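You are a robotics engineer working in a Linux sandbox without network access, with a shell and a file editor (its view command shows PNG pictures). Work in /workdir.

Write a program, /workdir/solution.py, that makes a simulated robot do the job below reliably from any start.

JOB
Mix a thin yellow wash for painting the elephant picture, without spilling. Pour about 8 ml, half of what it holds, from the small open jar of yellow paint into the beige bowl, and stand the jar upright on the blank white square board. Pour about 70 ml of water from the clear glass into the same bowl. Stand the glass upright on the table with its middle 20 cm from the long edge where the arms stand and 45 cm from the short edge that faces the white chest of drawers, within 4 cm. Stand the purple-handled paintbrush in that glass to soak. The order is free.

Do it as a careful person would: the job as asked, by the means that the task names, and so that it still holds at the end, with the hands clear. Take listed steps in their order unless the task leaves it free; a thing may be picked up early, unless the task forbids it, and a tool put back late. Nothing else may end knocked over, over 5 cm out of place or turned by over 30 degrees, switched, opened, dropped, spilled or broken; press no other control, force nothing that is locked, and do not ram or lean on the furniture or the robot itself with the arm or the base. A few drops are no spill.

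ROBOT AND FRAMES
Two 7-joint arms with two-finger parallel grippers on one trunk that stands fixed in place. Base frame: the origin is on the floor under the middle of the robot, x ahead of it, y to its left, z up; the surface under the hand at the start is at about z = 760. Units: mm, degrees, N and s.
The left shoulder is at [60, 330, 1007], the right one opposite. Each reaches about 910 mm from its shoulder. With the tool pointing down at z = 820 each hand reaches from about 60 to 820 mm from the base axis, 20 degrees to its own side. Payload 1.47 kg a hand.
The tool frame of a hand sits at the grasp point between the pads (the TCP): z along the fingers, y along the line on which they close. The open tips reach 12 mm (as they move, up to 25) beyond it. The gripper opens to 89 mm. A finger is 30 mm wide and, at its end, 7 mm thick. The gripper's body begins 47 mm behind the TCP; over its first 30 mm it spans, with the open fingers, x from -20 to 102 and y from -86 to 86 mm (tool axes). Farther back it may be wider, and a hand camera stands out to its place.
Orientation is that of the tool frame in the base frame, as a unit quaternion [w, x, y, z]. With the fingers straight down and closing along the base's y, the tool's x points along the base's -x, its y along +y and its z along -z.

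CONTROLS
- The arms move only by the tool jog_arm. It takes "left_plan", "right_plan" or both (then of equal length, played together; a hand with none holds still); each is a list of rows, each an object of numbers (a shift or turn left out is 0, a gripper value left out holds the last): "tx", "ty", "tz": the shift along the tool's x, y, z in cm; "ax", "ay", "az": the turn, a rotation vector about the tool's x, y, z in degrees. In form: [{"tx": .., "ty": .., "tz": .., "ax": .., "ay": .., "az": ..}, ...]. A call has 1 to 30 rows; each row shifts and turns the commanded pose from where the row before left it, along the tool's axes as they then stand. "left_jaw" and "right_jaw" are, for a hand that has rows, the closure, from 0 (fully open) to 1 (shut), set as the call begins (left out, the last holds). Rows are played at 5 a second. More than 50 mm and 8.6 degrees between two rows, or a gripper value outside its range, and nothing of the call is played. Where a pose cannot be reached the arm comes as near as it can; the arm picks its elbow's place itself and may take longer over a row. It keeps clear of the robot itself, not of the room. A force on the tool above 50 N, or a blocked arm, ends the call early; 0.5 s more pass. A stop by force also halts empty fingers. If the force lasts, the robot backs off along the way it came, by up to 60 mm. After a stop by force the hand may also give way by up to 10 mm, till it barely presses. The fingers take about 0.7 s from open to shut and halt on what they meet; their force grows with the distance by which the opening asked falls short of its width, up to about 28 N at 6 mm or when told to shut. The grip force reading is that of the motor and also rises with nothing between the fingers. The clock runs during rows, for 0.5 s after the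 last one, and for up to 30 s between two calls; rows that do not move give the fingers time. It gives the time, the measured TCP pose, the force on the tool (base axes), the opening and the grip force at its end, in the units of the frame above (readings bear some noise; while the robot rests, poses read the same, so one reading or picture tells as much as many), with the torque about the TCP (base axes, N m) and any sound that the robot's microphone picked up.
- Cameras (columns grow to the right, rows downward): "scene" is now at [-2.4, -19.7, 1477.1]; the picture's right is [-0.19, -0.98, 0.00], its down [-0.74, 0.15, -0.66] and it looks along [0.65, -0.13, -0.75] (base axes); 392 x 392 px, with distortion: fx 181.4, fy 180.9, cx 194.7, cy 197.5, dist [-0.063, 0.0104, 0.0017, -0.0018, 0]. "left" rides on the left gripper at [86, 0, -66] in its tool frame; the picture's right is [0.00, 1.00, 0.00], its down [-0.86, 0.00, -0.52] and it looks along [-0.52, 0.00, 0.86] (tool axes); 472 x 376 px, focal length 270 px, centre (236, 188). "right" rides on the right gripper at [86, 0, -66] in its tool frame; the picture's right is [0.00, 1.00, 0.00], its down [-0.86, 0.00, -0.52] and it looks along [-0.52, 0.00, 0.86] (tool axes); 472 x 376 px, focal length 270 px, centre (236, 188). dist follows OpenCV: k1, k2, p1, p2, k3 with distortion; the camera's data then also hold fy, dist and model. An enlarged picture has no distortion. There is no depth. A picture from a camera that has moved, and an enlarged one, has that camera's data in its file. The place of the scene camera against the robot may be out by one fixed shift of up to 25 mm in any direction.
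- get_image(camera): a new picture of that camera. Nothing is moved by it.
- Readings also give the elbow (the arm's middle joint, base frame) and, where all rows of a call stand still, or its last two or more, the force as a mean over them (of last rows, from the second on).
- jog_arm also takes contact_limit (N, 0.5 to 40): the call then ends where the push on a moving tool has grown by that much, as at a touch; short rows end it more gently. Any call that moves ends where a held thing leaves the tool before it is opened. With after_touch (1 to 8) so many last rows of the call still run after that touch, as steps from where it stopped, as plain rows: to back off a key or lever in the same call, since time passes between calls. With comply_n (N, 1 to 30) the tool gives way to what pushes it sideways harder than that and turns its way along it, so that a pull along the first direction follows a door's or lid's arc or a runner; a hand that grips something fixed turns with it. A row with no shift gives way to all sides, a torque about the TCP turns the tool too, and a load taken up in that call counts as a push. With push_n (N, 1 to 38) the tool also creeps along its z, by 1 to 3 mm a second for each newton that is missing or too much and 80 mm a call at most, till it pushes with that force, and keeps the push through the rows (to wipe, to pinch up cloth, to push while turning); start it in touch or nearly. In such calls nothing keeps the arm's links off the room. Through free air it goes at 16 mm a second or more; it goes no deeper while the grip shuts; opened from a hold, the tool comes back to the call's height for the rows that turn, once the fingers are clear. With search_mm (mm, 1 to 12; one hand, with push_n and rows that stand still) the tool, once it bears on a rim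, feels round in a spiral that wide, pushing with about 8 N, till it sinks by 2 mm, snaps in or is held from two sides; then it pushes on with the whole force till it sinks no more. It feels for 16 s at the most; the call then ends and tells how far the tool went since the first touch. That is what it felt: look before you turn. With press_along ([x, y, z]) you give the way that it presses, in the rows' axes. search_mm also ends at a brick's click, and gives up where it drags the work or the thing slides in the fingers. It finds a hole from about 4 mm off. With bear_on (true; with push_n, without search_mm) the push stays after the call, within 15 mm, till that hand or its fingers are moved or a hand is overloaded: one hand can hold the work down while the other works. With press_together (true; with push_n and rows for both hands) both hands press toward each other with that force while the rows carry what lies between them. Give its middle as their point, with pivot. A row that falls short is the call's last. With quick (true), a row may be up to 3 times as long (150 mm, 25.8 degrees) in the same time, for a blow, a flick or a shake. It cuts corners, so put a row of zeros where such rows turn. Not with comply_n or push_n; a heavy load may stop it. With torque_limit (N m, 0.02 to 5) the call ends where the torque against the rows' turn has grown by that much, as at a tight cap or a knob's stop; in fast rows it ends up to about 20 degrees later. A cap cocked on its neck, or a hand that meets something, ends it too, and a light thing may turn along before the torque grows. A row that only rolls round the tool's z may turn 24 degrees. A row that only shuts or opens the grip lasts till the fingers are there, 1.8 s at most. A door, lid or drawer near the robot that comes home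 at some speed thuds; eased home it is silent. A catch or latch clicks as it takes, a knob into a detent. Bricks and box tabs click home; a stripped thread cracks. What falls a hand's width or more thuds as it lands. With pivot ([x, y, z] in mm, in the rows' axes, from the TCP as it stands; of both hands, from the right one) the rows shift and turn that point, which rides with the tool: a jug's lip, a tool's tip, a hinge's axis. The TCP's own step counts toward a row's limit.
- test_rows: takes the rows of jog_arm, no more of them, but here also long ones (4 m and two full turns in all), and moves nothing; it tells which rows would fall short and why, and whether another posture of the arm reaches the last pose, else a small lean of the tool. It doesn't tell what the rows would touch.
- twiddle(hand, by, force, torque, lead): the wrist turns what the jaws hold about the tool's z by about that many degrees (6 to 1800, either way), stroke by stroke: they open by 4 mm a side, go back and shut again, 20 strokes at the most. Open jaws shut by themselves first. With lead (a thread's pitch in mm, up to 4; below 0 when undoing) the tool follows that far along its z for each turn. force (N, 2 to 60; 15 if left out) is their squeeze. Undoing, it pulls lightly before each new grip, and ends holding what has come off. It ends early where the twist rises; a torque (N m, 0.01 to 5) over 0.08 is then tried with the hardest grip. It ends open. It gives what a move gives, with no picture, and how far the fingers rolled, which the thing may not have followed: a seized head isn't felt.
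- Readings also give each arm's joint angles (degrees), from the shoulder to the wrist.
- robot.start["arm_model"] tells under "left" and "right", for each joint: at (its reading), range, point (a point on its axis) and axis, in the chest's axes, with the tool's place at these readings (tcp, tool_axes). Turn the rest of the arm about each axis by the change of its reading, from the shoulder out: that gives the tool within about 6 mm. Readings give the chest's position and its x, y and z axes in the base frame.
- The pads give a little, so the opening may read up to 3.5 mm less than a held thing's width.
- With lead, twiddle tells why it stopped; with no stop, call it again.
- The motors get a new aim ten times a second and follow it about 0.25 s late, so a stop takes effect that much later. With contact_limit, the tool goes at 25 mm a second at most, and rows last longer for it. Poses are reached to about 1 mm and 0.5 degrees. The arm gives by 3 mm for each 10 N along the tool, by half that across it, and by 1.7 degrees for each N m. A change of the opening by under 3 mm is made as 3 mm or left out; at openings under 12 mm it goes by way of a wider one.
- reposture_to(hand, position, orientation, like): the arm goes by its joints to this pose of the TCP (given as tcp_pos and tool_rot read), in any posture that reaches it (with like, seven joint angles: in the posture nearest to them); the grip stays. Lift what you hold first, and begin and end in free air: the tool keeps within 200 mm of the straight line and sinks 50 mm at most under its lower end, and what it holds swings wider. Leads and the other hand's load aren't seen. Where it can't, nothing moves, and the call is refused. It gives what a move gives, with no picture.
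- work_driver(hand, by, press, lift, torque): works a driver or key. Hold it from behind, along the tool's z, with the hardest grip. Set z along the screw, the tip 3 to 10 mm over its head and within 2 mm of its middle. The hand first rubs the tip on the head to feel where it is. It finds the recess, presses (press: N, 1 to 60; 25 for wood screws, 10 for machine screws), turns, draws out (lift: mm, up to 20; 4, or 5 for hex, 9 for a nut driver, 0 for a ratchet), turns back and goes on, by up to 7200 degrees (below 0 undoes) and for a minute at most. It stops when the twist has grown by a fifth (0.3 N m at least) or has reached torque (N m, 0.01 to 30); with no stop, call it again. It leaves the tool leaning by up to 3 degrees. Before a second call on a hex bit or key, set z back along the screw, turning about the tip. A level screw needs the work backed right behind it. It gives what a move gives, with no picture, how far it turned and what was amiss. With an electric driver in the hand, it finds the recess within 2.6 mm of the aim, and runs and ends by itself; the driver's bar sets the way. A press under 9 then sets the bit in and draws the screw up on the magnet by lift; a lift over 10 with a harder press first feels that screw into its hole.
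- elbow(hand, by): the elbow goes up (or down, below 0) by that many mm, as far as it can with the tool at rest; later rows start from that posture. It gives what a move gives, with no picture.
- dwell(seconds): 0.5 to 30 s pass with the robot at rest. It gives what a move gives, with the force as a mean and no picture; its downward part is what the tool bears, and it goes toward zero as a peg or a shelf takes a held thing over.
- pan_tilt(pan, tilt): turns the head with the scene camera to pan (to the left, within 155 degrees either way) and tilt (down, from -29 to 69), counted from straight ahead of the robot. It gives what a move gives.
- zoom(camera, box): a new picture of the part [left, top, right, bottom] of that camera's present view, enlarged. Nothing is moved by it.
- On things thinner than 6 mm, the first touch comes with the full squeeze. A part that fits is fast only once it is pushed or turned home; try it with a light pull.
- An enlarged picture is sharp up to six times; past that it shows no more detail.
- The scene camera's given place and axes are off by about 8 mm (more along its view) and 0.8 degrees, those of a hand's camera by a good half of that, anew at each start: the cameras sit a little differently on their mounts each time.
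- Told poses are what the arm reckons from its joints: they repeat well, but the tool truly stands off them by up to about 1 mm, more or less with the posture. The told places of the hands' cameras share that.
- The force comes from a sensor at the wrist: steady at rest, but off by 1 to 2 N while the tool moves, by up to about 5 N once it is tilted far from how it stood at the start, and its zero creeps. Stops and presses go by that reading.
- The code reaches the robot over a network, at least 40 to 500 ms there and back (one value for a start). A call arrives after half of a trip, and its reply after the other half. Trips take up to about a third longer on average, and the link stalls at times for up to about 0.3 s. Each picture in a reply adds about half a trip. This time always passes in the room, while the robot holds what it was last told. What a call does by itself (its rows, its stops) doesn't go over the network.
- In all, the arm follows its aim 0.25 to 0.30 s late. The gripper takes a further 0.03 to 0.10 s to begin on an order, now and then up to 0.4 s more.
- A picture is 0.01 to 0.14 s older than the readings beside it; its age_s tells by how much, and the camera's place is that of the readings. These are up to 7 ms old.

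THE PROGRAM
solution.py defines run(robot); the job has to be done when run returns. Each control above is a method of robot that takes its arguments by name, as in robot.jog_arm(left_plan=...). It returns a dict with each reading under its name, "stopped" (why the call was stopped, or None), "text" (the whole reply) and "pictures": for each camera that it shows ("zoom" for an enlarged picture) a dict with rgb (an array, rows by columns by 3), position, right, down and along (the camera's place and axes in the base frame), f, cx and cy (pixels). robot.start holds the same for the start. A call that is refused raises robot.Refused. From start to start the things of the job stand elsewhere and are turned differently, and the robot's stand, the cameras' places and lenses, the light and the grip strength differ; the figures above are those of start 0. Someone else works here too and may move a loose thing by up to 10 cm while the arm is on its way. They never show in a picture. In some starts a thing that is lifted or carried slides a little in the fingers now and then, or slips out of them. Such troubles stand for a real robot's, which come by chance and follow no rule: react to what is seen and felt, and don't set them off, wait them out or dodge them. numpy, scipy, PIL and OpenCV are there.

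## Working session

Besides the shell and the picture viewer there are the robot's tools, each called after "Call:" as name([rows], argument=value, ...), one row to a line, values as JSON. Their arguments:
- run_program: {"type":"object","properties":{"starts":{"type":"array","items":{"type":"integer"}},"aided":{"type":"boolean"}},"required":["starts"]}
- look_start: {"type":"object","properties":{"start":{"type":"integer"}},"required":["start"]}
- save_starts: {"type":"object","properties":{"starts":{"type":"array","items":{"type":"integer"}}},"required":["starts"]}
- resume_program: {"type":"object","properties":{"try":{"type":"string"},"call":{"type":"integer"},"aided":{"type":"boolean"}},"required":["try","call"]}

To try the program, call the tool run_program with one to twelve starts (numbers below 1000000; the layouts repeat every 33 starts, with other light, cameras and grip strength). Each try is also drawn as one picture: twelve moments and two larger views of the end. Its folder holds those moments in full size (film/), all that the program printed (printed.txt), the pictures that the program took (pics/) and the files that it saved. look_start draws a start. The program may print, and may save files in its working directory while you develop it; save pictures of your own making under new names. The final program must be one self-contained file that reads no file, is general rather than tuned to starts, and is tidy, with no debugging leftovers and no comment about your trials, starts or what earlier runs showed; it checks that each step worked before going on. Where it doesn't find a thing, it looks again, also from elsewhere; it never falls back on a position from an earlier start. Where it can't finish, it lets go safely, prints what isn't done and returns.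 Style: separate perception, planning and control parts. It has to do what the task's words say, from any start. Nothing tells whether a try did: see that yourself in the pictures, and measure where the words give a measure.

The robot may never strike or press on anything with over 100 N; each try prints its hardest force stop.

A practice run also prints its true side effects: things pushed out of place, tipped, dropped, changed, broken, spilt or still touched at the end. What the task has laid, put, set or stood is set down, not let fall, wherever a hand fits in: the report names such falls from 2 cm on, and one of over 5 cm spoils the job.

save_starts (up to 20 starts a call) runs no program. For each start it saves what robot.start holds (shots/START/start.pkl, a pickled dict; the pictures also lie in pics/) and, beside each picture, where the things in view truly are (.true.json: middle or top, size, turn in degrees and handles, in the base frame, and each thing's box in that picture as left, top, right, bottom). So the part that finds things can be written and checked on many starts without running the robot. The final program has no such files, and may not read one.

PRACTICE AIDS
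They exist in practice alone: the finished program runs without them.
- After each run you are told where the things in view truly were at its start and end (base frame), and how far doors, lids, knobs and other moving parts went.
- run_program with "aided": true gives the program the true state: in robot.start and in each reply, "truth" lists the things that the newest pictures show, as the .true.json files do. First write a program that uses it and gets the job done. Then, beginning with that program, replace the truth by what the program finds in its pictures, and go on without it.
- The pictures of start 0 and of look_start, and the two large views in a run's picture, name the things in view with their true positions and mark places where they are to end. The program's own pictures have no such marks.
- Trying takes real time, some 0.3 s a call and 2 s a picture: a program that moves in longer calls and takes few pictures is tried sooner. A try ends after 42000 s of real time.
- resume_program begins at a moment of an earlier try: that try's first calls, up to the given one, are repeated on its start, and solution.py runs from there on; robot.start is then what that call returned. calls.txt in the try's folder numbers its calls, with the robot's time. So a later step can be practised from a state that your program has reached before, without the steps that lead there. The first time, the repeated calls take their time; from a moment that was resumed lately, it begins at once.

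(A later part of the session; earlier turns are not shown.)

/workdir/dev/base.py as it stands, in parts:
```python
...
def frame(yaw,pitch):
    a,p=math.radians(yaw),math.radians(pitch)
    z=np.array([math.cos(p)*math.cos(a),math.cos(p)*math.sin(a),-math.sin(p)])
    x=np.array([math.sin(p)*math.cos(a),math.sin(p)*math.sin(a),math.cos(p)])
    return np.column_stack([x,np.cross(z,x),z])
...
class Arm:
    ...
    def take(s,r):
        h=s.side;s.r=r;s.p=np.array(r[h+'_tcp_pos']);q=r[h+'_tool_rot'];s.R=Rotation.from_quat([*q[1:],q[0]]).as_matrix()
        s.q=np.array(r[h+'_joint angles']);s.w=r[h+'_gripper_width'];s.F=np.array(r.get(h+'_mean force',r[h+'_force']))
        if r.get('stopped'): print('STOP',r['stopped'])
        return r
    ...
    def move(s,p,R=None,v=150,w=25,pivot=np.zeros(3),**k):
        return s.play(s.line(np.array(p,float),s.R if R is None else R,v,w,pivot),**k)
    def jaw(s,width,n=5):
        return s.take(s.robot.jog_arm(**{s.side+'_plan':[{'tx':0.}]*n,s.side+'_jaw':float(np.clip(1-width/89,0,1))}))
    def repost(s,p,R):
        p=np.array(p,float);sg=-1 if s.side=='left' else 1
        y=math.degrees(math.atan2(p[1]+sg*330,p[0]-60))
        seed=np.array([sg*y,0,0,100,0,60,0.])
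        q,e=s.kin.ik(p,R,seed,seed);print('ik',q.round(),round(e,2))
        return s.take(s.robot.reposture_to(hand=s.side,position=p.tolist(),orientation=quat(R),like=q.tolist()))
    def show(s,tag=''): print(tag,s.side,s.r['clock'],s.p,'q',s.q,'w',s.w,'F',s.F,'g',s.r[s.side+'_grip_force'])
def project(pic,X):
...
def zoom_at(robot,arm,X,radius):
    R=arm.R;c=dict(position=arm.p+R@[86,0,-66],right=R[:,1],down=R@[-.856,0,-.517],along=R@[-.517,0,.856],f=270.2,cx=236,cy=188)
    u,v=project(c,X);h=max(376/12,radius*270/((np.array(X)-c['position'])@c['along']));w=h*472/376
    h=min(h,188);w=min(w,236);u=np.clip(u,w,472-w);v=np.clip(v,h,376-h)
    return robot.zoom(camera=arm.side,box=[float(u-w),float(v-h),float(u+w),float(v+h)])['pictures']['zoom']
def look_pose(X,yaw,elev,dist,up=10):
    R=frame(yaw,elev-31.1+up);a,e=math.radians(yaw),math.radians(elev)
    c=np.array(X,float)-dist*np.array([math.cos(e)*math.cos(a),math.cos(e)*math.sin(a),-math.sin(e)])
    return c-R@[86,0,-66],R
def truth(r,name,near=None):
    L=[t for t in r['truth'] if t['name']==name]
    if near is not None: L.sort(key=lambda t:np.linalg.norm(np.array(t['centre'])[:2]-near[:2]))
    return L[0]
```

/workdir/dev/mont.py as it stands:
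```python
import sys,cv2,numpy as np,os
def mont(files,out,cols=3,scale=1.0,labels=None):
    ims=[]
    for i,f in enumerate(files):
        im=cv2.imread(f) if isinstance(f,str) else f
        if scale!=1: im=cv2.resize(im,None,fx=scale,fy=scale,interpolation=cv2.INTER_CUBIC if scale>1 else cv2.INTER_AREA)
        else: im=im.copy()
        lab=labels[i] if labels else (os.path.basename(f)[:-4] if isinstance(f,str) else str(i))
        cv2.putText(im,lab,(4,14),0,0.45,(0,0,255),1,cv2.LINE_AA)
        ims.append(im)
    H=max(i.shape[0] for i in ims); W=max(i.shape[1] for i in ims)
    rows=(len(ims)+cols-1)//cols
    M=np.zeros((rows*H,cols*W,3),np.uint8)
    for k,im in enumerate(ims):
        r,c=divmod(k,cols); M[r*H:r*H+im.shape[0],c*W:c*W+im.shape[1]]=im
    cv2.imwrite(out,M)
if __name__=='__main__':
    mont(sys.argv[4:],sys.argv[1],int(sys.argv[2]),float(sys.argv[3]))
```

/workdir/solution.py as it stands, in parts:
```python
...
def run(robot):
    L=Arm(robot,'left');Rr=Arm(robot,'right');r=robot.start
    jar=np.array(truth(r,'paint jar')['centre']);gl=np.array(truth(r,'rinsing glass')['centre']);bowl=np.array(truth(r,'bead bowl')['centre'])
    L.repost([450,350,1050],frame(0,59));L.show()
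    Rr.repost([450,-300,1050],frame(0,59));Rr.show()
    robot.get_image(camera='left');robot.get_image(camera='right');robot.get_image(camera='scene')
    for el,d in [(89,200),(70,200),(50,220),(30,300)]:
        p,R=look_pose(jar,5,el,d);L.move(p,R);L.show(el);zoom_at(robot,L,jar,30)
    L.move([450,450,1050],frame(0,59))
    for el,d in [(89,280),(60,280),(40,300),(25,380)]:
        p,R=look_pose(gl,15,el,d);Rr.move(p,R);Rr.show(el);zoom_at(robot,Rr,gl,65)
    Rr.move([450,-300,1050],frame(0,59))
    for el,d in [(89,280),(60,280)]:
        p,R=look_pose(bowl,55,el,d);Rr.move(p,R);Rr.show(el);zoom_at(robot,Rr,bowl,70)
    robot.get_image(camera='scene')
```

View /workdir/dev/v.png

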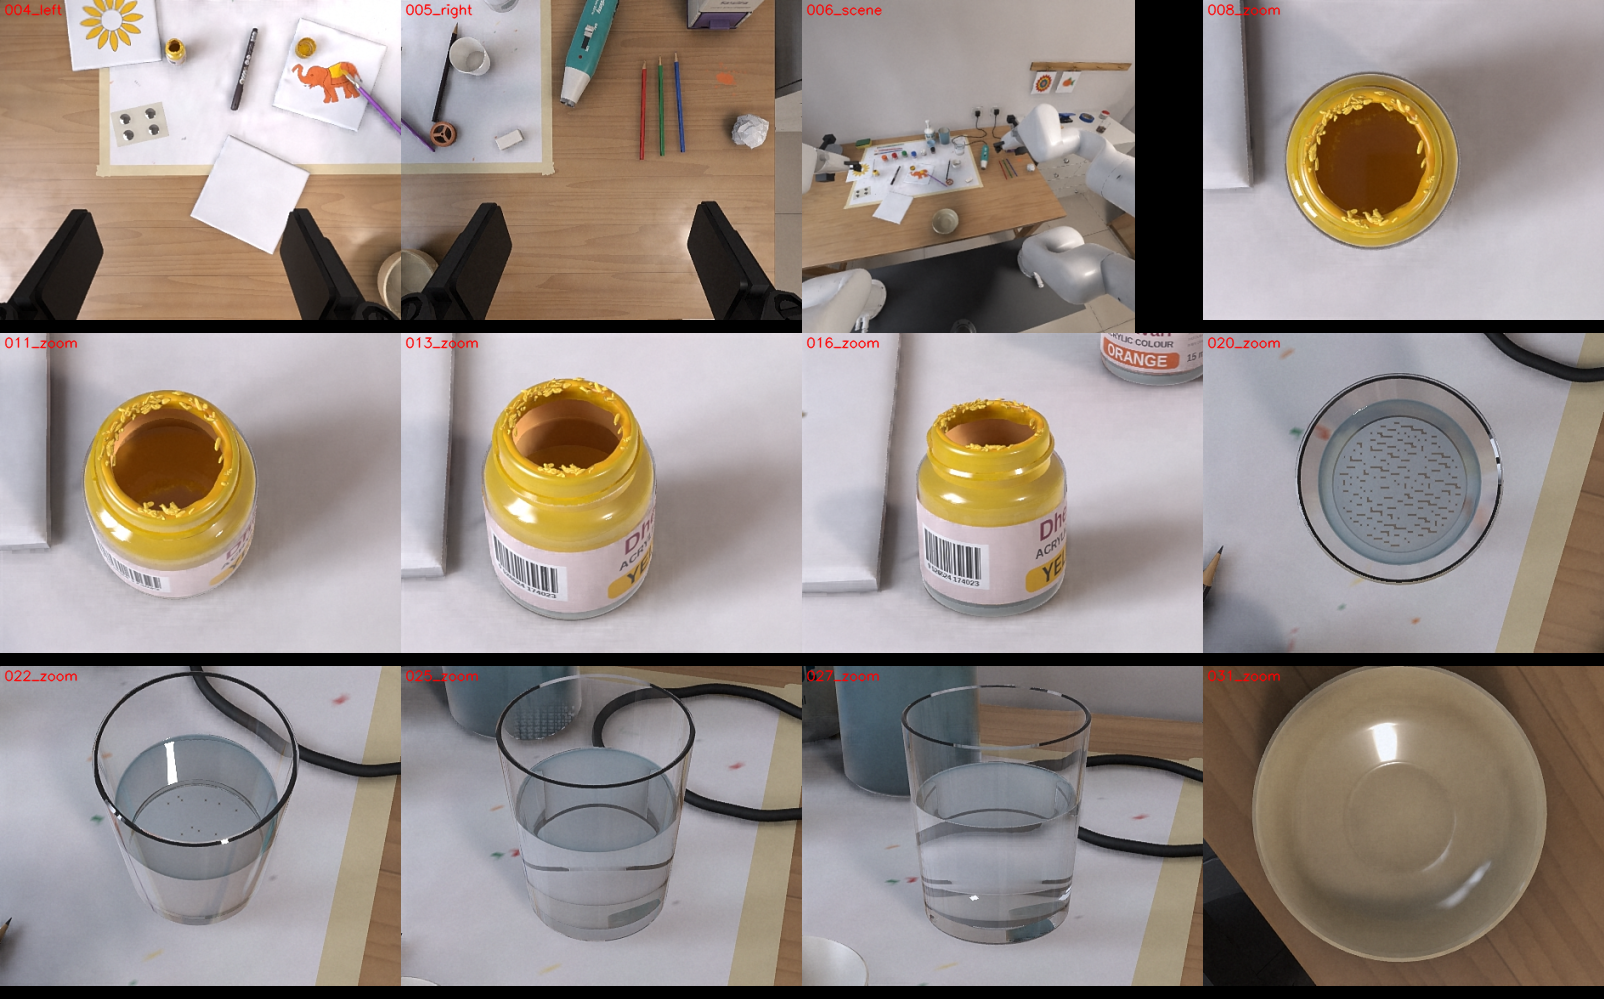

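```bash
cd /workdir; cat > dev/e2.py <<'E'
def weigh(robot,A,t=6):
    A.take(robot.dwell(seconds=t));print('   weigh',A.r['clock'],A.F,A.r[A.side+'_wrist_torque'],A.w,A.r[A.side+'_grip_force'])
def run(robot):
    L=Arm(robot,'left');Rr=Arm(robot,'right');r=robot.start
    jar=np.array(truth(r,'paint jar')['centre']);bowl=np.array(truth(r,'bead bowl')['centre'])
    L.repost([520,380,980],frame(0,50))
    p,R=look_pose(bowl+[0,0,10],120,45,330);Rr.repost(p+[0,0,0],R);Rr.show()
    G=frame(5,50);foot=np.array([jar[0],jar[1],760.])
    g=foot+[0,0,32]-7*np.array([math.cos(.087),math.sin(.087),0])
    L.move(g+[0,0,60],G,left_jaw=0.38);L.show();robot.get_image(camera='left')
    L.move(g,G,v=50);L.show();robot.get_image(camera='left');weigh(robot,L)
    L.jaw(0,8);L.show('grip');robot.get_image(camera='left')
    top=L.R.T@(foot+[0,0,38]-L.p);print('top in tool',top)
    L.move(g+[0,0,70],G,v=50);L.show('lift');weigh(robot,L);zoom_at(robot,L,L.p+L.R@top,25)
    yaw=-40;f=np.array([math.cos(math.radians(yaw)),math.sin(math.radians(yaw)),0])
    lip=top+L.R.T@(11*np.array([math.cos(.087),math.sin(.087),0]))
    G=frame(yaw,50);P=np.array([bowl[0],bowl[1],760+85.])-8*f
    L.move(P-G@lip,G,v=100);L.show('over');weigh(robot,L);robot.get_image(camera='left')
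    for t in [30,40,45,50,55,60,65,70,75,80,85,90]:
        G=frame(yaw,50+t);P[2]=760+max(58,85-t*.6)
        L.move(P-G@lip,G,v=40,w=8,pivot=lip);L.show(t);zoom_at(robot,Rr,bowl+[0,0,20],60);weigh(robot,L,10)
        zoom_at(robot,Rr,bowl+[0,0,20],60);robot.get_image(camera='left')
    G=frame(yaw,50);P[2]=845;L.move(P-G@lip,G,v=40,w=20,pivot=lip);weigh(robot,L);zoom_at(robot,L,L.p+L.R@top,25)
    print(L.r['text']);print([t for t in L.r['truth'] if t['name'] in('paint jar','bead bowl')])
E
cat dev/base.py dev/e2.py > solution.py
```

```text
(no output)
```

Call:
run_program(starts=[0], aided=true)

```text
start 0: the program ran to its end; ended at 232 s after 80 calls; force stops 0; side effects: yellow jar is still touched; picture: runs/005_start0/film.png
truly, at the start (base frame, mm): paint jar middle [664.0, 386.0, 779.0], turned 1.0 degrees; bead bowl middle [291.0, 10.0, 781.0], turned 151.0 degrees; blank board middle [431.0, 263.0, 762.0], turned 155.0 degrees; rinsing glass middle [765.0, -136.0, 803.0], turned 117.0 degrees; craft table top top [620.0, 150.0, 760.0], turned -90.0 degrees; flat paintbrush middle [568.0, 46.0, 767.0], turned 45.0 degrees; eraser middle [520.0, -150.0, 766.0], turned -65.0 degrees; tape roll middle [530.0, -37.0, 763.0], turned 96.0 degrees; dryer switch middle [676.0, -285.0, 810.0], slid to -0.0 (shut 0.0, open 16.0); mixing cup middle [650.0, -95.0, 776.0], turned -90.0 degrees; colouring pencil middle [571.0, -373.0, 763.0], turned -2.0 degrees; craft dryer middle [669.0, -283.0, 783.0], turned 160.0 degrees; pencil middle [634.0, -42.0, 763.0], turned -14.0 degrees; colouring pencil middle [577.0, -404.0, 763.0], turned 1.0 degrees; colouring pencil middle [583.0, -434.0, 763.0], turned 4.0 degrees; stick-on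 mirror middle [532.0, 469.0, 762.0], turned -90.0 degrees
truly, at the end (base frame, mm): paint jar middle [279.0, 24.0, 826.0], turned -44.0 degrees; bead bowl middle [291.0, 10.0, 781.0], turned 151.0 degrees; blank board middle [431.0, 263.0, 762.0], turned 155.0 degrees; rinsing glass middle [765.0, -136.0, 803.0], turned 117.0 degrees; craft table top top [620.0, 150.0, 760.0], turned -90.0 degrees; flat paintbrush middle [568.0, 46.0, 767.0], turned 45.0 degrees; eraser middle [520.0, -150.0, 766.0], turned -65.0 degrees; tape roll middle [530.0, -37.0, 763.0], turned 96.0 degrees; mixing cup middle [650.0, -95.0, 776.0], turned -90.0 degrees; pencil middle [634.0, -42.0, 763.0], turned -14.0 degrees; craft dryer middle [669.0, -283.0, 783.0], turned 160.0 degrees; colouring pencil middle [583.0, -434.0, 763.0], turned 4.0 degrees; elephant picture middle [631.0, 129.0, 762.0], turned -107.0 degrees; crumpled paper middle [529.0, -540.0, 783.0], turned -90.0 degrees; paint jar lid middle [672.0, 173.0, 770.0], turned -90.0 degrees
truly, parts that move: dryer switch slides from 0 (shut) to 16 (open) mm: -0 at the start, -0 to -0 on the way, -0 at the end
.9 [-0.02 -0.15  0.  ] [0.01, -0.01, 0.0] 31.9 27.8
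60 left 125.2 [274.7  24.4 831.7] q [  23.3   44.8   43.7   95.5  157.2  -70.7 -145.6] w 31.9 F [ 0.2 -0.2  0. ] g 27.8
   weigh 136.1 [ 0.28 -0.27  0.06] [0.0, 0.02, 0.0] 31.9 28.3
65 left 138.4 [275.7  23.3 832.1] q [  24.8   49.7   43.4   89.6  157.5  -76.7 -146.7] w 31.9 F [ 0.2 -0.1  0.1] g 27.7
   weigh 149.4 [ 0.37 -0.16  0.02] [0.0, 0.07, 0.01] 31.9 28.0
70 left 151.6 [277.3  22.  834. ] q [  26.3   54.5   42.9   83.6  158.   -82.8 -147.2] w 31.9 F [ 0.2 -0.1  0.2] g 28.0
   weigh 162.5 [ 0.26 -0.09  0.29] [-0.01, -0.01, -0.01] 31.9 27.6
75 left 164.8 [277.1  21.8 833.7] q [  27.8   58.6   42.5   78.5  158.4  -87.8 -147.6] w 31.9 F [ 0.2 -0.1  0. ] g 27.8
   weigh 175.7 [ 0.4  -0.09  0.04] [-0.03, 0.03, 0.02] 31.9 28.0
80 left 178.4 [279.   20.8 834.7] q [  29.9   63.5   41.4   71.6  159.4  -94.  -149.2] w 31.9 F [ 0.4 -0.1  0.3] g 28.3
   weigh 189.4 [ 0.41 -0.19  0.13] [-0.02, 0.01, 0.02] 31.9 28.1
85 left 191.6 [279.   20.9 834.8] q [  29.9   63.5   41.4   71.7  159.4  -94.  -149.2] w 31.9 F [ 0.4 -0.1  0.1] g 28.0
   weigh 202.6 [ 0.39 -0.19  0.08] [-0.01, 0.02, 0.02] 31.9 27.6
90 left 205.8 [279.   20.9 834.8] q [  29.9   63.5   41.4   71.7  159.4  -94.  -149.2] w 31.9 F [ 0.3 -0.1  0. ] g 27.6
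   weigh 216.8 [ 0.37 -0.1   0.08] [-0.03, 0.01, 0.03] 31.9 27.9
   weigh 231.9 [-0.29  0.1   0.07] [0.03, 0.02, 0.0] 31.9 28.0
clock: 231.9
left_tcp_pos: [271.8, 27.5, 839.6]
left_tool_rot: [0.118, 0.884, -0.321, 0.32]
left_force: [-0.3, 0.1, 0.2]
left_mean force: [-0.29, 0.1, 0.07]
left_wrist_torque: [0.03, 0.02, 0.0]
left_gripper_width: 31.9
left_grip_force: 28.0
left_joint angles: [-5.0, -40.1, 87.6, 159.7, 124.1, 11.8, -69.9]
left_elbow: [-122.0, 261.9, 1232.8]
right_tcp_pos: [394.9, -169.9, 919.0]
right_tool_rot: [-0.471, 0.418, 0.727, 0.273]
right_force: [0.2, 0.0, -0.3]
right_mean force: [0.09, -0.1, -0.34]
right_wrist_torque: [0.05, 0.03, 0.02]
right_gripper_width: 88.7
right_grip_force: 0.0
right_joint angles: [-6.3, 12.4, 1.5, 126.0, 48.5, 92.2, -146.9]
right_elbow: [173.9, -341.1, 1282.1]
chest position: [-0.1, 0.0, 1007.1]
chest axes: [[1.0, 0.0, 0.0], [0.0, 1.0, 0.0], [0.0, 0.0, 1.0]]
head pan, tilt: [-11.2, 48.8]
[{'name': 'paint jar', 'centre': [279.0, 24.0, 826.0], 'size': [32.0, 32.0, 38.0], 'yaw': -44.0, 'tilt': 1, 'foot_top_z': [806.0, 845.0]}, {'name': 'bead bowl', 'centre': [291.0, 10.0, 781.0], 'size': [120.0, 117.0, 41.0], 'yaw': 151.0, 'tilt': 0, 'foot_top_z': [760.0, 801.0]}]
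```

```bash
cd /workdir; head -26 runs/005_start0/printed.txt; python3 - <<'E'
import sys,glob; sys.path.insert(0,'dev')
from mont import mont
z=sorted(glob.glob('runs/005_start0/pics/*zoom.png')); l=sorted(glob.glob('runs/005_start0/pics/*left.png'))
print(len(z),len(l))
zz=z[1:-1]
mont([z[0]]+zz[1:20:2]+[z[-1]],'dev/v.png',4,0.8)
mont(l[1:13],'dev/w.png',4,0.8)
E
```

```text
ik [  0. -21.  -6. 154.  13.   7. -18.] 0.0
ik [  -6.   13.    2.  126.   48.   92. -147.] 0.0
 right 6.5 [ 394.9 -169.9  918.9] q [  -6.3   12.5    1.6  126.    48.6   92.2 -146.9] w 88.7 F [-0.3 -0.2 -0.1] g 0.0
 left 9.3 [656.9 385.5 852.1] q [ 18.7  24.6 -16.2 116.8  97.7  -0.5 -86.5] w 54.8 F [-0.7  0.2 -0.2] g 0.2
 left 12.3 [656.8 385.1 792.3] q [  26.7   35.1  -27.   112.   124.8    6.8 -108.6] w 54.8 F [-0.4  0.3  0. ] g 0.1
   weigh 19.3 [-0.51  0.12 -0.03] [0.0, -0.05, -0.01] 54.8 0.1
grip left 22.0 [656.8 385.8 793. ] q [  26.7   35.   -27.   112.   124.8    6.8 -108.6] w 31.9 F [-0.65  0.41  2.02] g 27.8
top in tool [8.71848068 0.41584807 0.83376555]
lift left 25.2 [657.4 385.  861.5] q [ 16.6  23.  -13.6 118.2  90.7  -1.6 -80.2] w 31.9 F [-0.6  0.3 -0.4] g 28.0
   weigh 31.9 [-0.61  0.17 -0.51] [-0.03, -0.08, -0.04] 31.9 28.1
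over left 44.0 [271.5  27.1 839.5] q [ 33.4  -3.8  45.2 171.9  47.  -30.3  -9.6] w 31.9 F [-0.4  0.2 -0.2] g 28.2
   weigh 50.6 [-0.44  0.2  -0.21] [-0.02, -0.03, 0.0] 31.9 27.5
30 left 57.9 [270.9  27.4 831.2] q [  20.8   15.2   44.4  126.4  154.4  -35.9 -136.6] w 31.9 F [-0.5 -0.1 -0.2] g 27.7
   weigh 68.9 [-0.34 -0.18 -0.17] [0.02, -0.01, 0.01] 31.9 27.5
40 left 72.1 [273.   26.4 829.1] q [  19.5   25.9   45.   116.1  156.   -47.6 -141.8] w 31.9 F [-0.4 -0.3  0. ] g 28.3
   weigh 83.1 [-0.21 -0.08 -0.11] [-0.01, -0.02, 0.0] 31.9 27.9
45 left 85.3 [271.8  25.5 827.4] q [  21.3   30.6   44.3  111.5  155.4  -53.2 -141.7] w 31.9 F [ 0.1 -0.1 -0.2] g 28.2
   weigh 96.3 [ 0.08 -0.07 -0.21] [0.0, 0.01, 0.0] 31.9 27.3
50 left 98.7 [273.2  25.9 828.9] q [  21.4   35.7   44.4  106.   156.2  -59.4 -143.7] w 31.9 F [ 0.2 -0.1  0.2] g 27.9
   weigh 109.7 [ 0.11 -0.18  0.24] [0.0, 0.03, 0.01] 31.9 28.0
55 left 112.0 [274.5  24.4 829.5] q [  22.4   40.5   44.   100.6  156.5  -65.1 -144.8] w 31.9 F [ 0.  -0.1  0. ] g 27.5
   weigh 122.9 [-0.02 -0.15  0.  ] [0.01, -0.01, 0.0] 31.9 27.8
60 left 125.2 [274.7  24.4 831.7] q [  23.3   44.8   43.7   95.5  157.2  -70.7 -145.6] w 31.9 F [ 0.2 -0.2  0. ] g 27.8
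   weigh 136.1 [ 0.28 -0.27  0.06] [0.0, 0.02, 0.0] 31.9 28.3
65 left 138.4 [275.7  23.3 832.1] q [  24.8   49.7   43.4   89.6  157.5  -76.7 -146.7] w 31.9 F [ 0.2 -0.1  0.1] g 27.7
   weigh 149.4 [ 0.37 -0.16  0.02] [0.0, 0.07, 0.01] 31.9 28.0
26 17
```

View /workdir/dev/v.png

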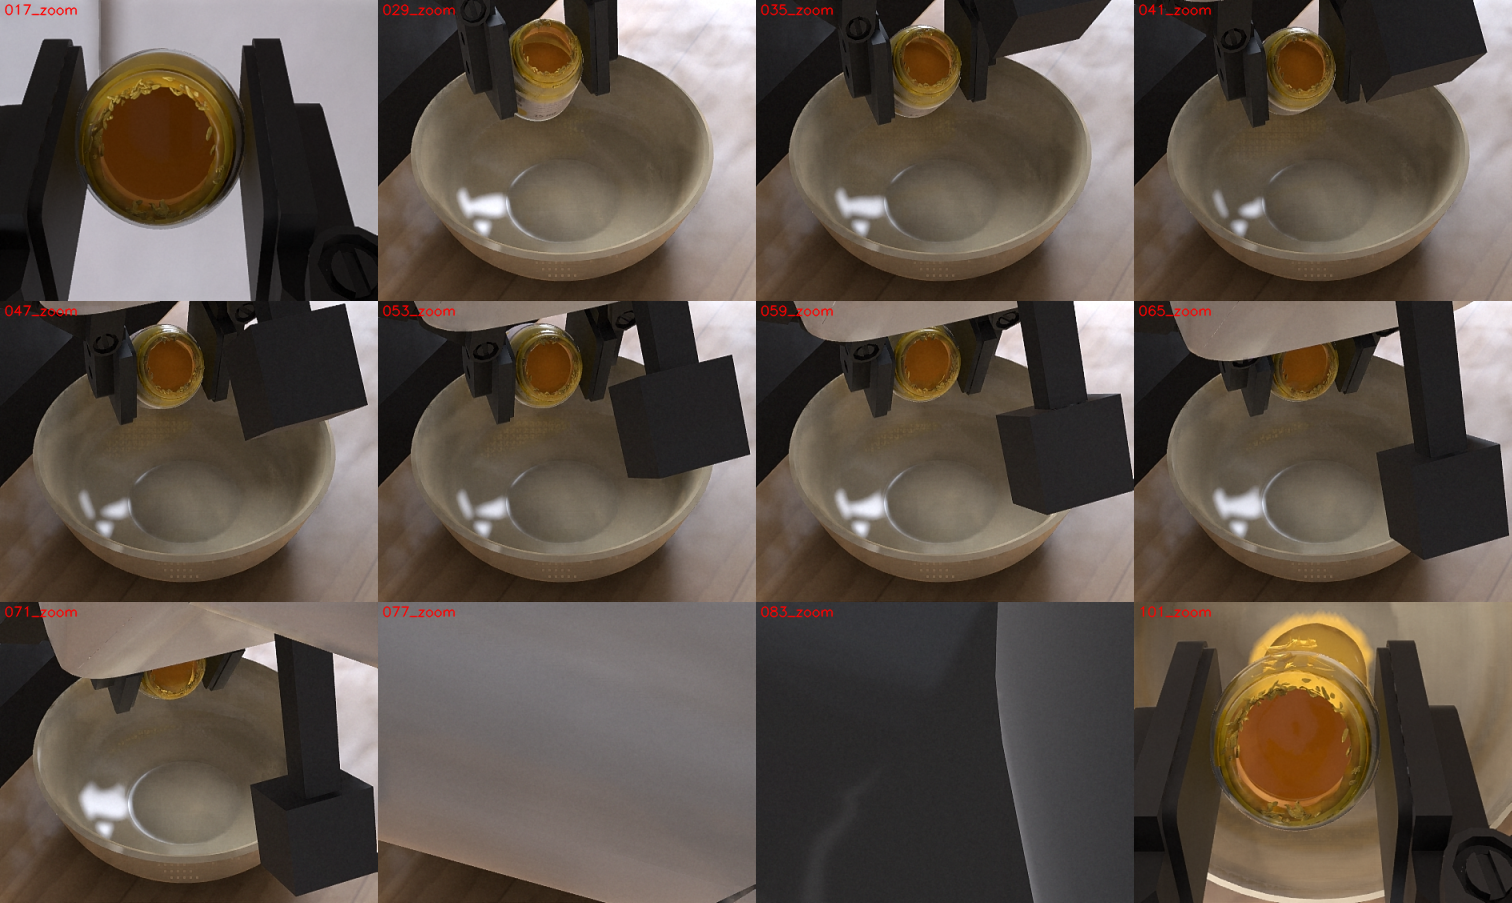

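View /workdir/dev/w.png

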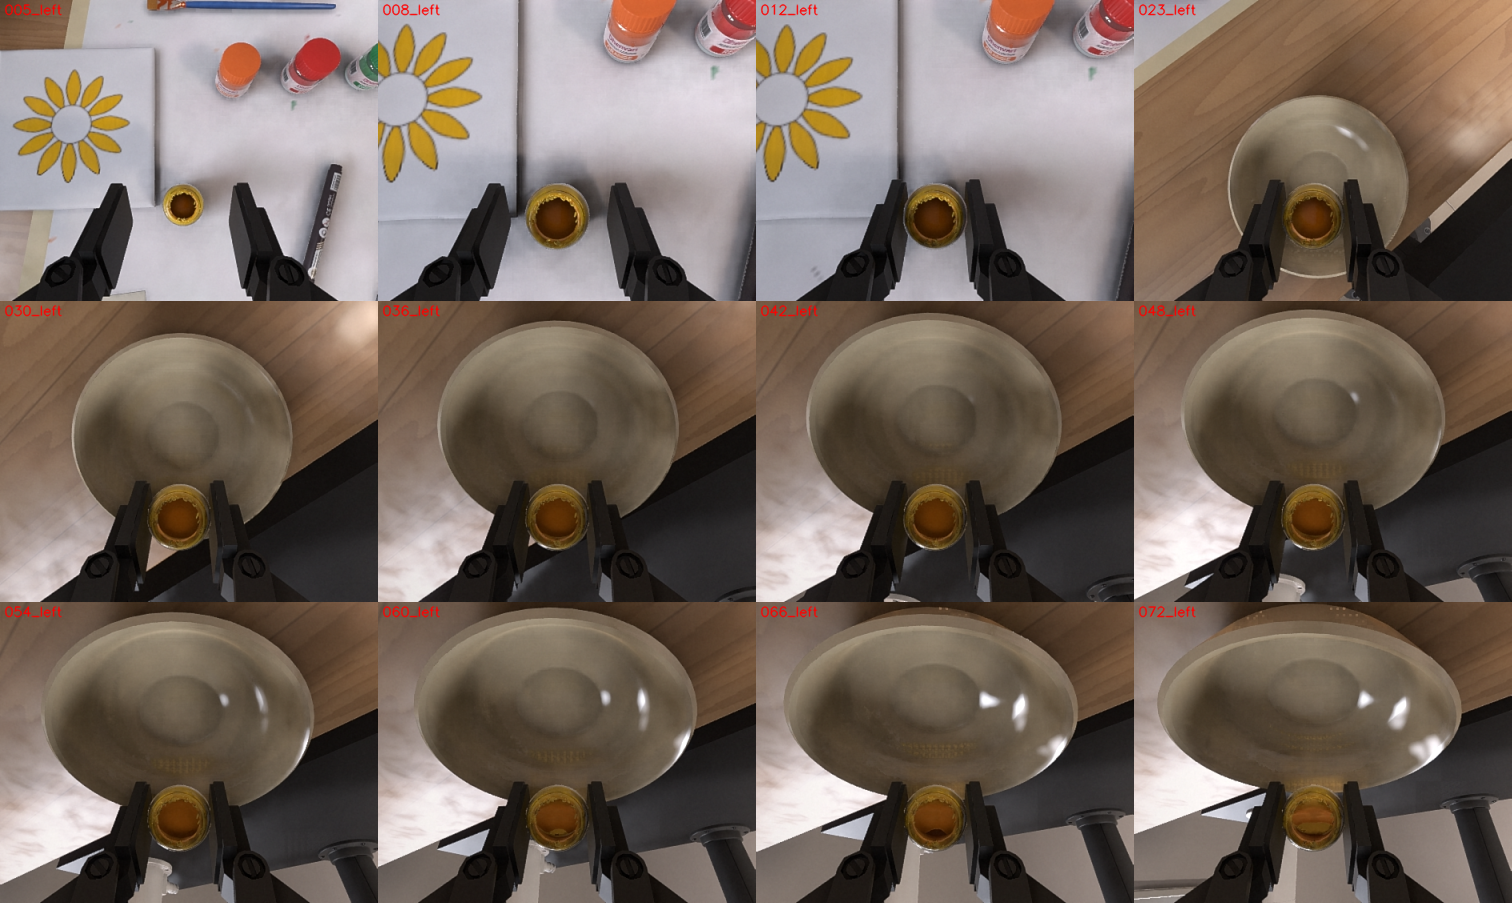

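```bash
cd /workdir; python3 - <<'E'
import sys,glob,cv2; sys.path.insert(0,'dev')
from mont import mont
l=sorted(glob.glob('runs/005_start0/pics/*left.png'))
mont([cv2.imread(f)[20:340,100:370] for f in l[11:17]],'dev/w.png',3,1.8,labels=l[11:17])
E
```

```text
(no output)
```

View /workdir/dev/w.png

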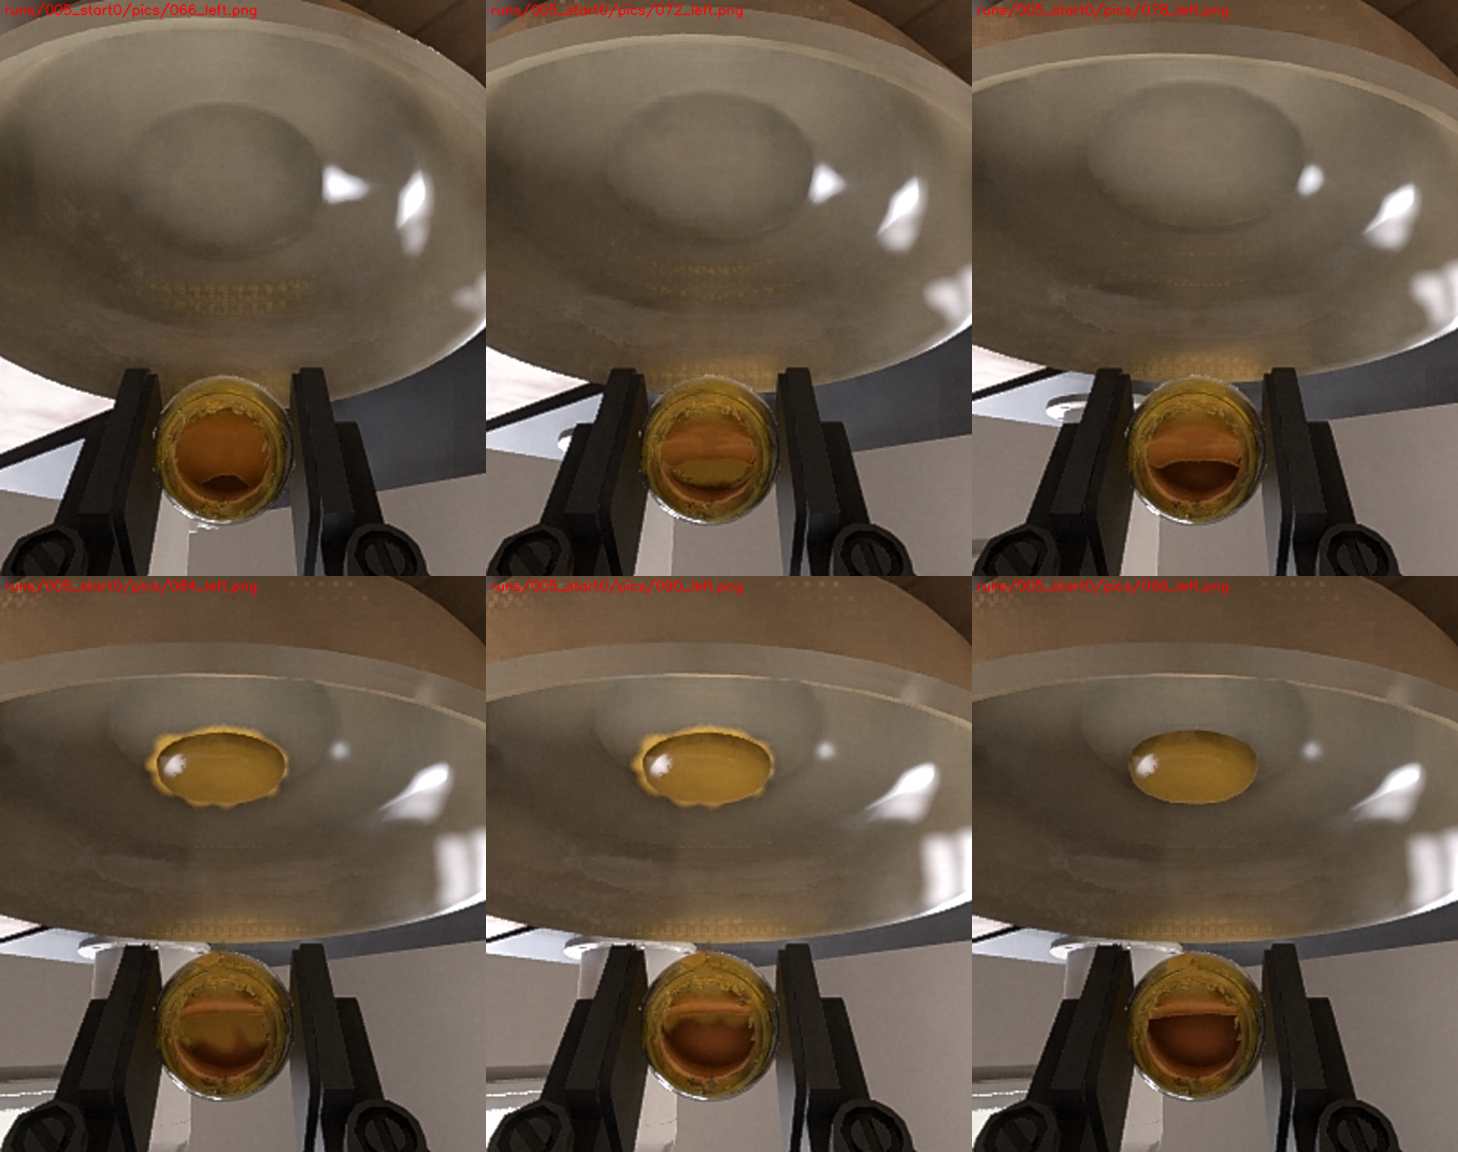

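```bash
cd /workdir; cat > dev/e3.py <<'E'
def dirv(y): return np.array([math.cos(math.radians(y)),math.sin(math.radians(y)),0])
def run(robot):
    L=Arm(robot,'left');Rr=Arm(robot,'right');r=robot.start
    jar=np.array(truth(r,'paint jar')['centre']);gl=np.array(truth(r,'rinsing glass')['centre'])
    y=math.degrees(math.atan2(jar[1]-330,jar[0]-60));P0=35
    L.repost([jar[0]-30,jar[1],1000],frame(y,P0))
    G=frame(y,P0);foot=np.array([jar[0],jar[1],760.])
    g=foot+[0,0,30]-7*dirv(y)
    L.move(g+[0,0,60],G,left_jaw=0.38)
    L.move(g,G,v=50)
    L.jaw(0,8);L.show('grip')
    top=L.R.T@(foot+[0,0,38]-L.p);lip=top+L.R.T@(11*dirv(y))
    L.move(g+[0,0,90],G,v=50);L.show('lift')
    P=np.array([560,620,830.]);y=30
    L.move(P-frame(y,P0)@lip,frame(y,P0),v=100);L.show('over')
    for t in [70,110]:
        G=frame(y,P0+t);L.move(P+[0,0,t*.3]-G@lip,G,v=40,w=10,pivot=lip);L.show(t)
    robot.dwell(seconds=10);robot.get_image(camera='left')
    G=frame(y,P0);L.move(P+[0,0,50]-G@lip,G,v=40,w=25,pivot=lip);robot.get_image(camera='left')
E
cat dev/base.py dev/e3.py > solution.py
```

```text
(no output)
```

Call:
run_program(starts=[0,33,5], aided=true)

```text
start 0: the program crashed; ended at 37 s after 10 calls; force stops 0; side effects: yellow jar tipped; spilled 4 ml or g; yellow jar is still touched; something was spilt; picture: runs/006_start0/film.png
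truly, at the start (base frame, mm): paint jar middle [664.0, 386.0, 779.0], turned 1.0 degrees; bead bowl middle [291.0, 10.0, 781.0], turned 151.0 degrees; blank board middle [431.0, 263.0, 762.0], turned 155.0 degrees; rinsing glass middle [765.0, -136.0, 803.0], turned 117.0 degrees; craft table top top [620.0, 150.0, 760.0], turned -90.0 degrees; flat paintbrush middle [568.0, 46.0, 767.0], turned 45.0 degrees; eraser middle [520.0, -150.0, 766.0], turned -65.0 degrees; tape roll middle [530.0, -37.0, 763.0], turned 96.0 degrees; dryer switch middle [676.0, -285.0, 810.0], slid to -0.0 (shut 0.0, open 16.0); mixing cup middle [650.0, -95.0, 776.0], turned -90.0 degrees; colouring pencil middle [571.0, -373.0, 763.0], turned -2.0 degrees; craft dryer middle [669.0, -283.0, 783.0], turned 160.0 degrees; pencil middle [634.0, -42.0, 763.0], turned -14.0 degrees; colouring pencil middle [577.0, -404.0, 763.0], turned 1.0 degrees; colouring pencil middle [583.0, -434.0, 763.0], turned 4.0 degrees; stick-on mirror middle [532.0, 469.0, 762.0], turned -90.0 degrees
truly, at the end (base frame, mm): paint jar middle [542.0, 609.0, 866.0], turned -34.0 degrees; bead bowl middle [291.0, 10.0, 781.0], turned 151.0 degrees; blank board middle [431.0, 263.0, 762.0], turned 155.0 degrees; rinsing glass middle [765.0, -136.0, 803.0], turned 117.0 degrees; craft table top top [620.0, 150.0, 760.0], turned -90.0 degrees; flat paintbrush middle [568.0, 46.0, 767.0], turned 45.0 degrees; stick-on mirror middle [559.0, 474.0, 762.0], turned -90.0 degrees; stick-on mirror middle [532.0, 469.0, 762.0], turned -90.0 degrees; backing card middle [550.0, 450.0, 760.0], turned -78.0 degrees; stick-on mirror middle [568.0, 431.0, 762.0], turned -90.0 degrees; stick-on mirror middle [541.0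, 425.0, 762.0], turned -90.0 degrees; flower picture middle [725.0, 495.0, 762.0], turned -84.0 degrees; marker cap middle [542.0, 834.0, 766.0], turned 85.0 degrees; blue marker pen middle [595.0, 830.0, 766.0], turned 85.0 degrees; marker cap middle [532.0, 860.0, 766.0], turned 92.0 degrees; red marker pen middle [585.0, 862.0, 766.0], turned 92.0 degrees
truly, parts that move: dryer switch slides from 0 (shut) to 16 (open) mm: -0 at the start, -0 to -0 on the way, -0 at the end
ik [ -6.   1.   0. 141.  -3. -17.   2.] 0.0
grip left 11.2 [656.9 385.5 789.9] q [ -9.5  40.2   5.2 131.8   2.4 -46.9  -4.8] w 31.6 F [-0.61  0.36 -0.13] g 27.8
lift left 15.0 [656.3 385.4 880.5] q [-10.3  23.3   5.9 136.9   2.5 -35.   -3.6] w 31.6 F [-0.5  0.2 -0.6] g 28.0
over left 19.9 [544.3 610.4 821.9] q [-26.7  30.9  -3.8 142.2  -1.5 -48.2   2.7] w 31.6 F [-0.7  0.3 -0.8] g 27.4
70 left 32.6 [548.4 612.9 865. ] q [-32.3  36.1   3.1  81.5  -1.9  77.3   1.3] w 31.6 F [ 0.  -0.1  0.1] g 27.7
Traceback (most recent call last):
  File "solution.py", line 107, in run
    G=frame(y,P0+t);L.move(P+[0,0,t*.3]-G@lip,G,v=40,w=10,pivot=lip);L.show(t)
                    ~~~~~~^^^^^^^^^^^^^^^^^^^^^^^^^^^^^^^^^^^^^^^^^^
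  File "solution.py", line 65, in move
    return s.play(s.line(np.array(p,float),s.R if R is None else R,v,w,pivot),**k)
           ~~~~~~^^^^^^^^^^^^^^^^^^^^^^^^^^^^^^^^^^^^^^^^^^^^^^^^^^^^^^^^^^^^^^^^^
  File "solution.py", line 54, in play
    r=s.take(s.robot.jog_arm(**{s.side+'_plan':s.rows(poses[i:i+30])},**k))
             ~~~~~~~~~~~~~~~^^^^^^^^^^^^^^^^^^^^^^^^^^^^^^^^^^^^^^^^^^^^^^
Refused: row 1 steps farther than a row can; nothing moved

start 33: the program crashed; ended at 38 s after 10 calls; force stops 0; side effects: yellow jar tipped; spilled 5 ml or g; yellow jar is still touched; something was spilt; picture: runs/006_start33/film.png
truly, at the start (base frame, mm): paint jar middle [664.0, 386.0, 779.0], turned 1.0 degrees; bead bowl middle [291.0, 10.0, 781.0], turned 151.0 degrees; blank board middle [431.0, 263.0, 762.0], turned 155.0 degrees; rinsing glass middle [765.0, -136.0, 803.0], turned 117.0 degrees; craft table top top [620.0, 150.0, 760.0], turned -90.0 degrees; flat paintbrush middle [568.0, 46.0, 767.0], turned 45.0 degrees; marker cap middle [593.0, 285.0, 766.0], turned 75.0 degrees; elephant picture middle [631.0, 129.0, 762.0], turned -107.0 degrees; marker pen middle [644.0, 272.0, 766.0], turned 75.0 degrees; eraser middle [520.0, -150.0, 766.0], turned -65.0 degrees; stick-on mirror middle [541.0, 425.0, 762.0], turned -90.0 degrees; paint jar lid middle [672.0, 173.0, 770.0], turned -90.0 degrees; stick-on mirror middle [568.0, 431.0, 762.0], turned -90.0 degrees; tape roll middle [530.0, -37.0, 763.0], turned 96.0 degrees; backing card middle [550.0, 450.0, 760.0], turned -78.0 degrees; stick-on mirror middle [532.0, 469.0, 762.0], turned -90.0 degrees
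truly, at the end (base frame, mm): paint jar middle [529.0, 604.0, 865.0], turned -70.0 degrees; bead bowl middle [291.0, 10.0, 781.0], turned 151.0 degrees; blank board middle [431.0, 263.0, 762.0], turned 155.0 degrees; rinsing glass middle [765.0, -136.0, 803.0], turned 117.0 degrees; craft table top top [620.0, 150.0, 760.0], turned -90.0 degrees; flat paintbrush middle [568.0, 46.0, 767.0], turned 45.0 degrees; stick-on mirror middle [559.0, 474.0, 762.0], turned -90.0 degrees; stick-on mirror middle [532.0, 469.0, 762.0], turned -90.0 degrees; backing card middle [550.0, 450.0, 760.0], turned -78.0 degrees; stick-on mirror middle [568.0, 431.0, 762.0], turned -90.0 degrees; stick-on mirror middle [541.0, 425.0, 762.0], turned -90.0 degrees; flower picture middle [727.0, 489.0, 762.0], turned -84.0 degrees; painting turntable middle [850.0, 730.0, 813.0], turned to 0.0 degrees (shut 0.0, open 360.0); marker cap middle [593.0, 285.0, 766.0], turned 75.0 degrees; turntable stand middle [850.0, 730.0, 780.0], turned -90.0 degrees; paint jar lid middle [779.0, 350.0, 795.0], turned -115.0 degrees
truly, parts that move: painting turntable turns from 0 (shut) to 360 (open) degrees: 0 at the start, 0 to 0 on the way, 0 at the end
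ik [ -6.   1.   0. 141.  -3. -17.   2.] 0.0
grip left 11.1 [657.2 386.6 791.7] q [  1.6  40.   -8.1 131.9  -2.8 -46.6   6.4] w 31.6 F [-0.48  0.23  3.03] g 28.1
lift left 14.5 [657.2 384.8 878.1] q [  0.9  23.7  -8.1 136.5  -5.7 -34.9   6.6] w 31.6 F [ 0.  -0.3 -0.1] g 27.9
over left 19.4 [543.4 612.3 823.4] q [-16.2  31.6 -16.5 142.1  -6.9 -48.2  11.5] w 31.6 F [-0.2 -0.5 -0.5] g 27.9
70 left 31.7 [548.3 615.9 865.1] q [-43.6  38.   18.4  80.3 -10.6  78.7   6.2] w 31.6 F [-0.2 -0.4 -0.3] g 27.6
Traceback (most recent call last):
  File "solution.py", line 107, in run
    G=frame(y,P0+t);L.move(P+[0,0,t*.3]-G@lip,G,v=40,w=10,pivot=lip);L.show(t)
                    ~~~~~~^^^^^^^^^^^^^^^^^^^^^^^^^^^^^^^^^^^^^^^^^^
  File "solution.py", line 65, in move
    return s.play(s.line(np.array(p,float),s.R if R is None else R,v,w,pivot),**k)
           ~~~~~~^^^^^^^^^^^^^^^^^^^^^^^^^^^^^^^^^^^^^^^^^^^^^^^^^^^^^^^^^^^^^^^^^
  File "solution.py", line 54, in play
    r=s.take(s.robot.jog_arm(**{s.side+'_plan':s.rows(poses[i:i+30])},**k))
             ~~~~~~~~~~~~~~~^^^^^^^^^^^^^^^^^^^^^^^^^^^^^^^^^^^^^^^^^^^^^^
Refused: row 1 steps farther than a row can; nothing moved

start 5: the program crashed; ended at 38 s after 10 calls; force stops 0; side effects: yellow jar tipped; spilled 5 ml or g; yellow jar is still touched; something was spilt; picture: runs/006_start5/film.png
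truly, at the start (base frame, mm): paint jar middle [668.0, 388.0, 779.0], turned 144.0 degrees; bead bowl middle [369.0, 64.0, 781.0], turned -44.0 degrees; blank board middle [394.0, 440.0, 762.0], turned -67.0 degrees; rinsing glass middle [867.0, -183.0, 803.0], turned -145.0 degrees; craft table top top [620.0, 150.0, 760.0], turned -90.0 degrees; flat paintbrush middle [568.0, 46.0, 767.0], turned 45.0 degrees; marker cap middle [593.0, 285.0, 766.0], turned 75.0 degrees; stick-on mirror middle [541.0, 425.0, 762.0], turned -90.0 degrees; stick-on mirror middle [568.0, 431.0, 762.0], turned -90.0 degrees; eraser middle [520.0, -150.0, 766.0], turned -65.0 degrees; backing card middle [550.0, 450.0, 760.0], turned -78.0 degrees; stick-on mirror middle [532.0, 469.0, 762.0], turned -90.0 degrees; marker pen middle [644.0, 272.0, 766.0], turned 75.0 degrees; elephant picture middle [631.0, 129.0, 762.0], turned -107.0 degrees; stick-on mirror middle [559.0, 474.0, 762.0], turned -90.0 degrees; tape roll middle [530.0, -37.0, 763.0], turned 96.0 degrees
truly, at the end (base frame, mm): paint jar middle [530.0, 603.0, 867.0], turned 119.0 degrees; bead bowl middle [369.0, 64.0, 781.0], turned -44.0 degrees; blank board middle [394.0, 440.0, 762.0], turned -67.0 degrees; rinsing glass middle [867.0, -183.0, 803.0], turned -145.0 degrees; craft table top top [620.0, 150.0, 760.0], turned -90.0 degrees; flat paintbrush middle [568.0, 46.0, 767.0], turned 45.0 degrees; stick-on mirror middle [559.0, 474.0, 762.0], turned -90.0 degrees; stick-on mirror middle [532.0, 469.0, 762.0], turned -90.0 degrees; backing card middle [550.0, 450.0, 760.0], turned -78.0 degrees; stick-on mirror middle [568.0, 431.0, 762.0], turned -90.0 degrees; stick-on mirror middle [541.0, 425.0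, 762.0], turned -90.0 degrees; flower picture middle [727.0, 488.0, 762.0], turned -83.0 degrees; painting turntable middle [850.0, 730.0, 813.0], turned to 0.0 degrees (shut 0.0, open 360.0); marker cap middle [593.0, 285.0, 766.0], turned 75.0 degrees; turntable stand middle [850.0, 730.0, 780.0], turned -90.0 degrees; paint jar lid middle [779.0, 350.0, 795.0], turned -115.0 degrees
truly, parts that move: painting turntable turns from 0 (shut) to 360 (open) degrees: 0 at the start, 0 to 0 on the way, 0 at the end
ik [ -7.   2.   0. 140.  -3. -16.   2.] 0.0
grip left 10.9 [661.7 387.9 791.4] q [ -4.9  40.4  -0.7 130.9  -0.2 -46.6   0.4] w 31.2 F [-1.1   1.02  2.4 ] g 27.7
lift left 14.3 [660.8 387.  878.2] q [ -5.3  24.   -0.4 135.8  -0.9 -34.6   1. ] w 31.2 F [-0.4 -0.1 -1.1] g 27.8
over left 19.1 [544.  612.3 823.7] q [-22.   30.7  -9.6 142.1  -3.8 -47.4   6.3] w 31.2 F [-0.4  0.2 -0.9] g 28.3
70 left 31.4 [549.2 613.9 865.2] q [-36.5  36.5   8.9  81.3  -5.4  77.4   3.4] w 31.2 F [-0.2  0.2 -1. ] g 27.7
Traceback (most recent call last):
  File "solution.py", line 107, in run
    G=frame(y,P0+t);L.move(P+[0,0,t*.3]-G@lip,G,v=40,w=10,pivot=lip);L.show(t)
                    ~~~~~~^^^^^^^^^^^^^^^^^^^^^^^^^^^^^^^^^^^^^^^^^^
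  File "solution.py", line 65, in move
    return s.play(s.line(np.array(p,float),s.R if R is None else R,v,w,pivot),**k)
           ~~~~~~^^^^^^^^^^^^^^^^^^^^^^^^^^^^^^^^^^^^^^^^^^^^^^^^^^^^^^^^^^^^^^^^^
  File "solution.py", line 54, in play
    r=s.take(s.robot.jog_arm(**{s.side+'_plan':s.rows(poses[i:i+30])},**k))
             ~~~~~~~~~~~~~~~^^^^^^^^^^^^^^^^^^^^^^^^^^^^^^^^^^^^^^^^^^^^^^
Refused: row 1 steps farther than a row can; nothing moved
```

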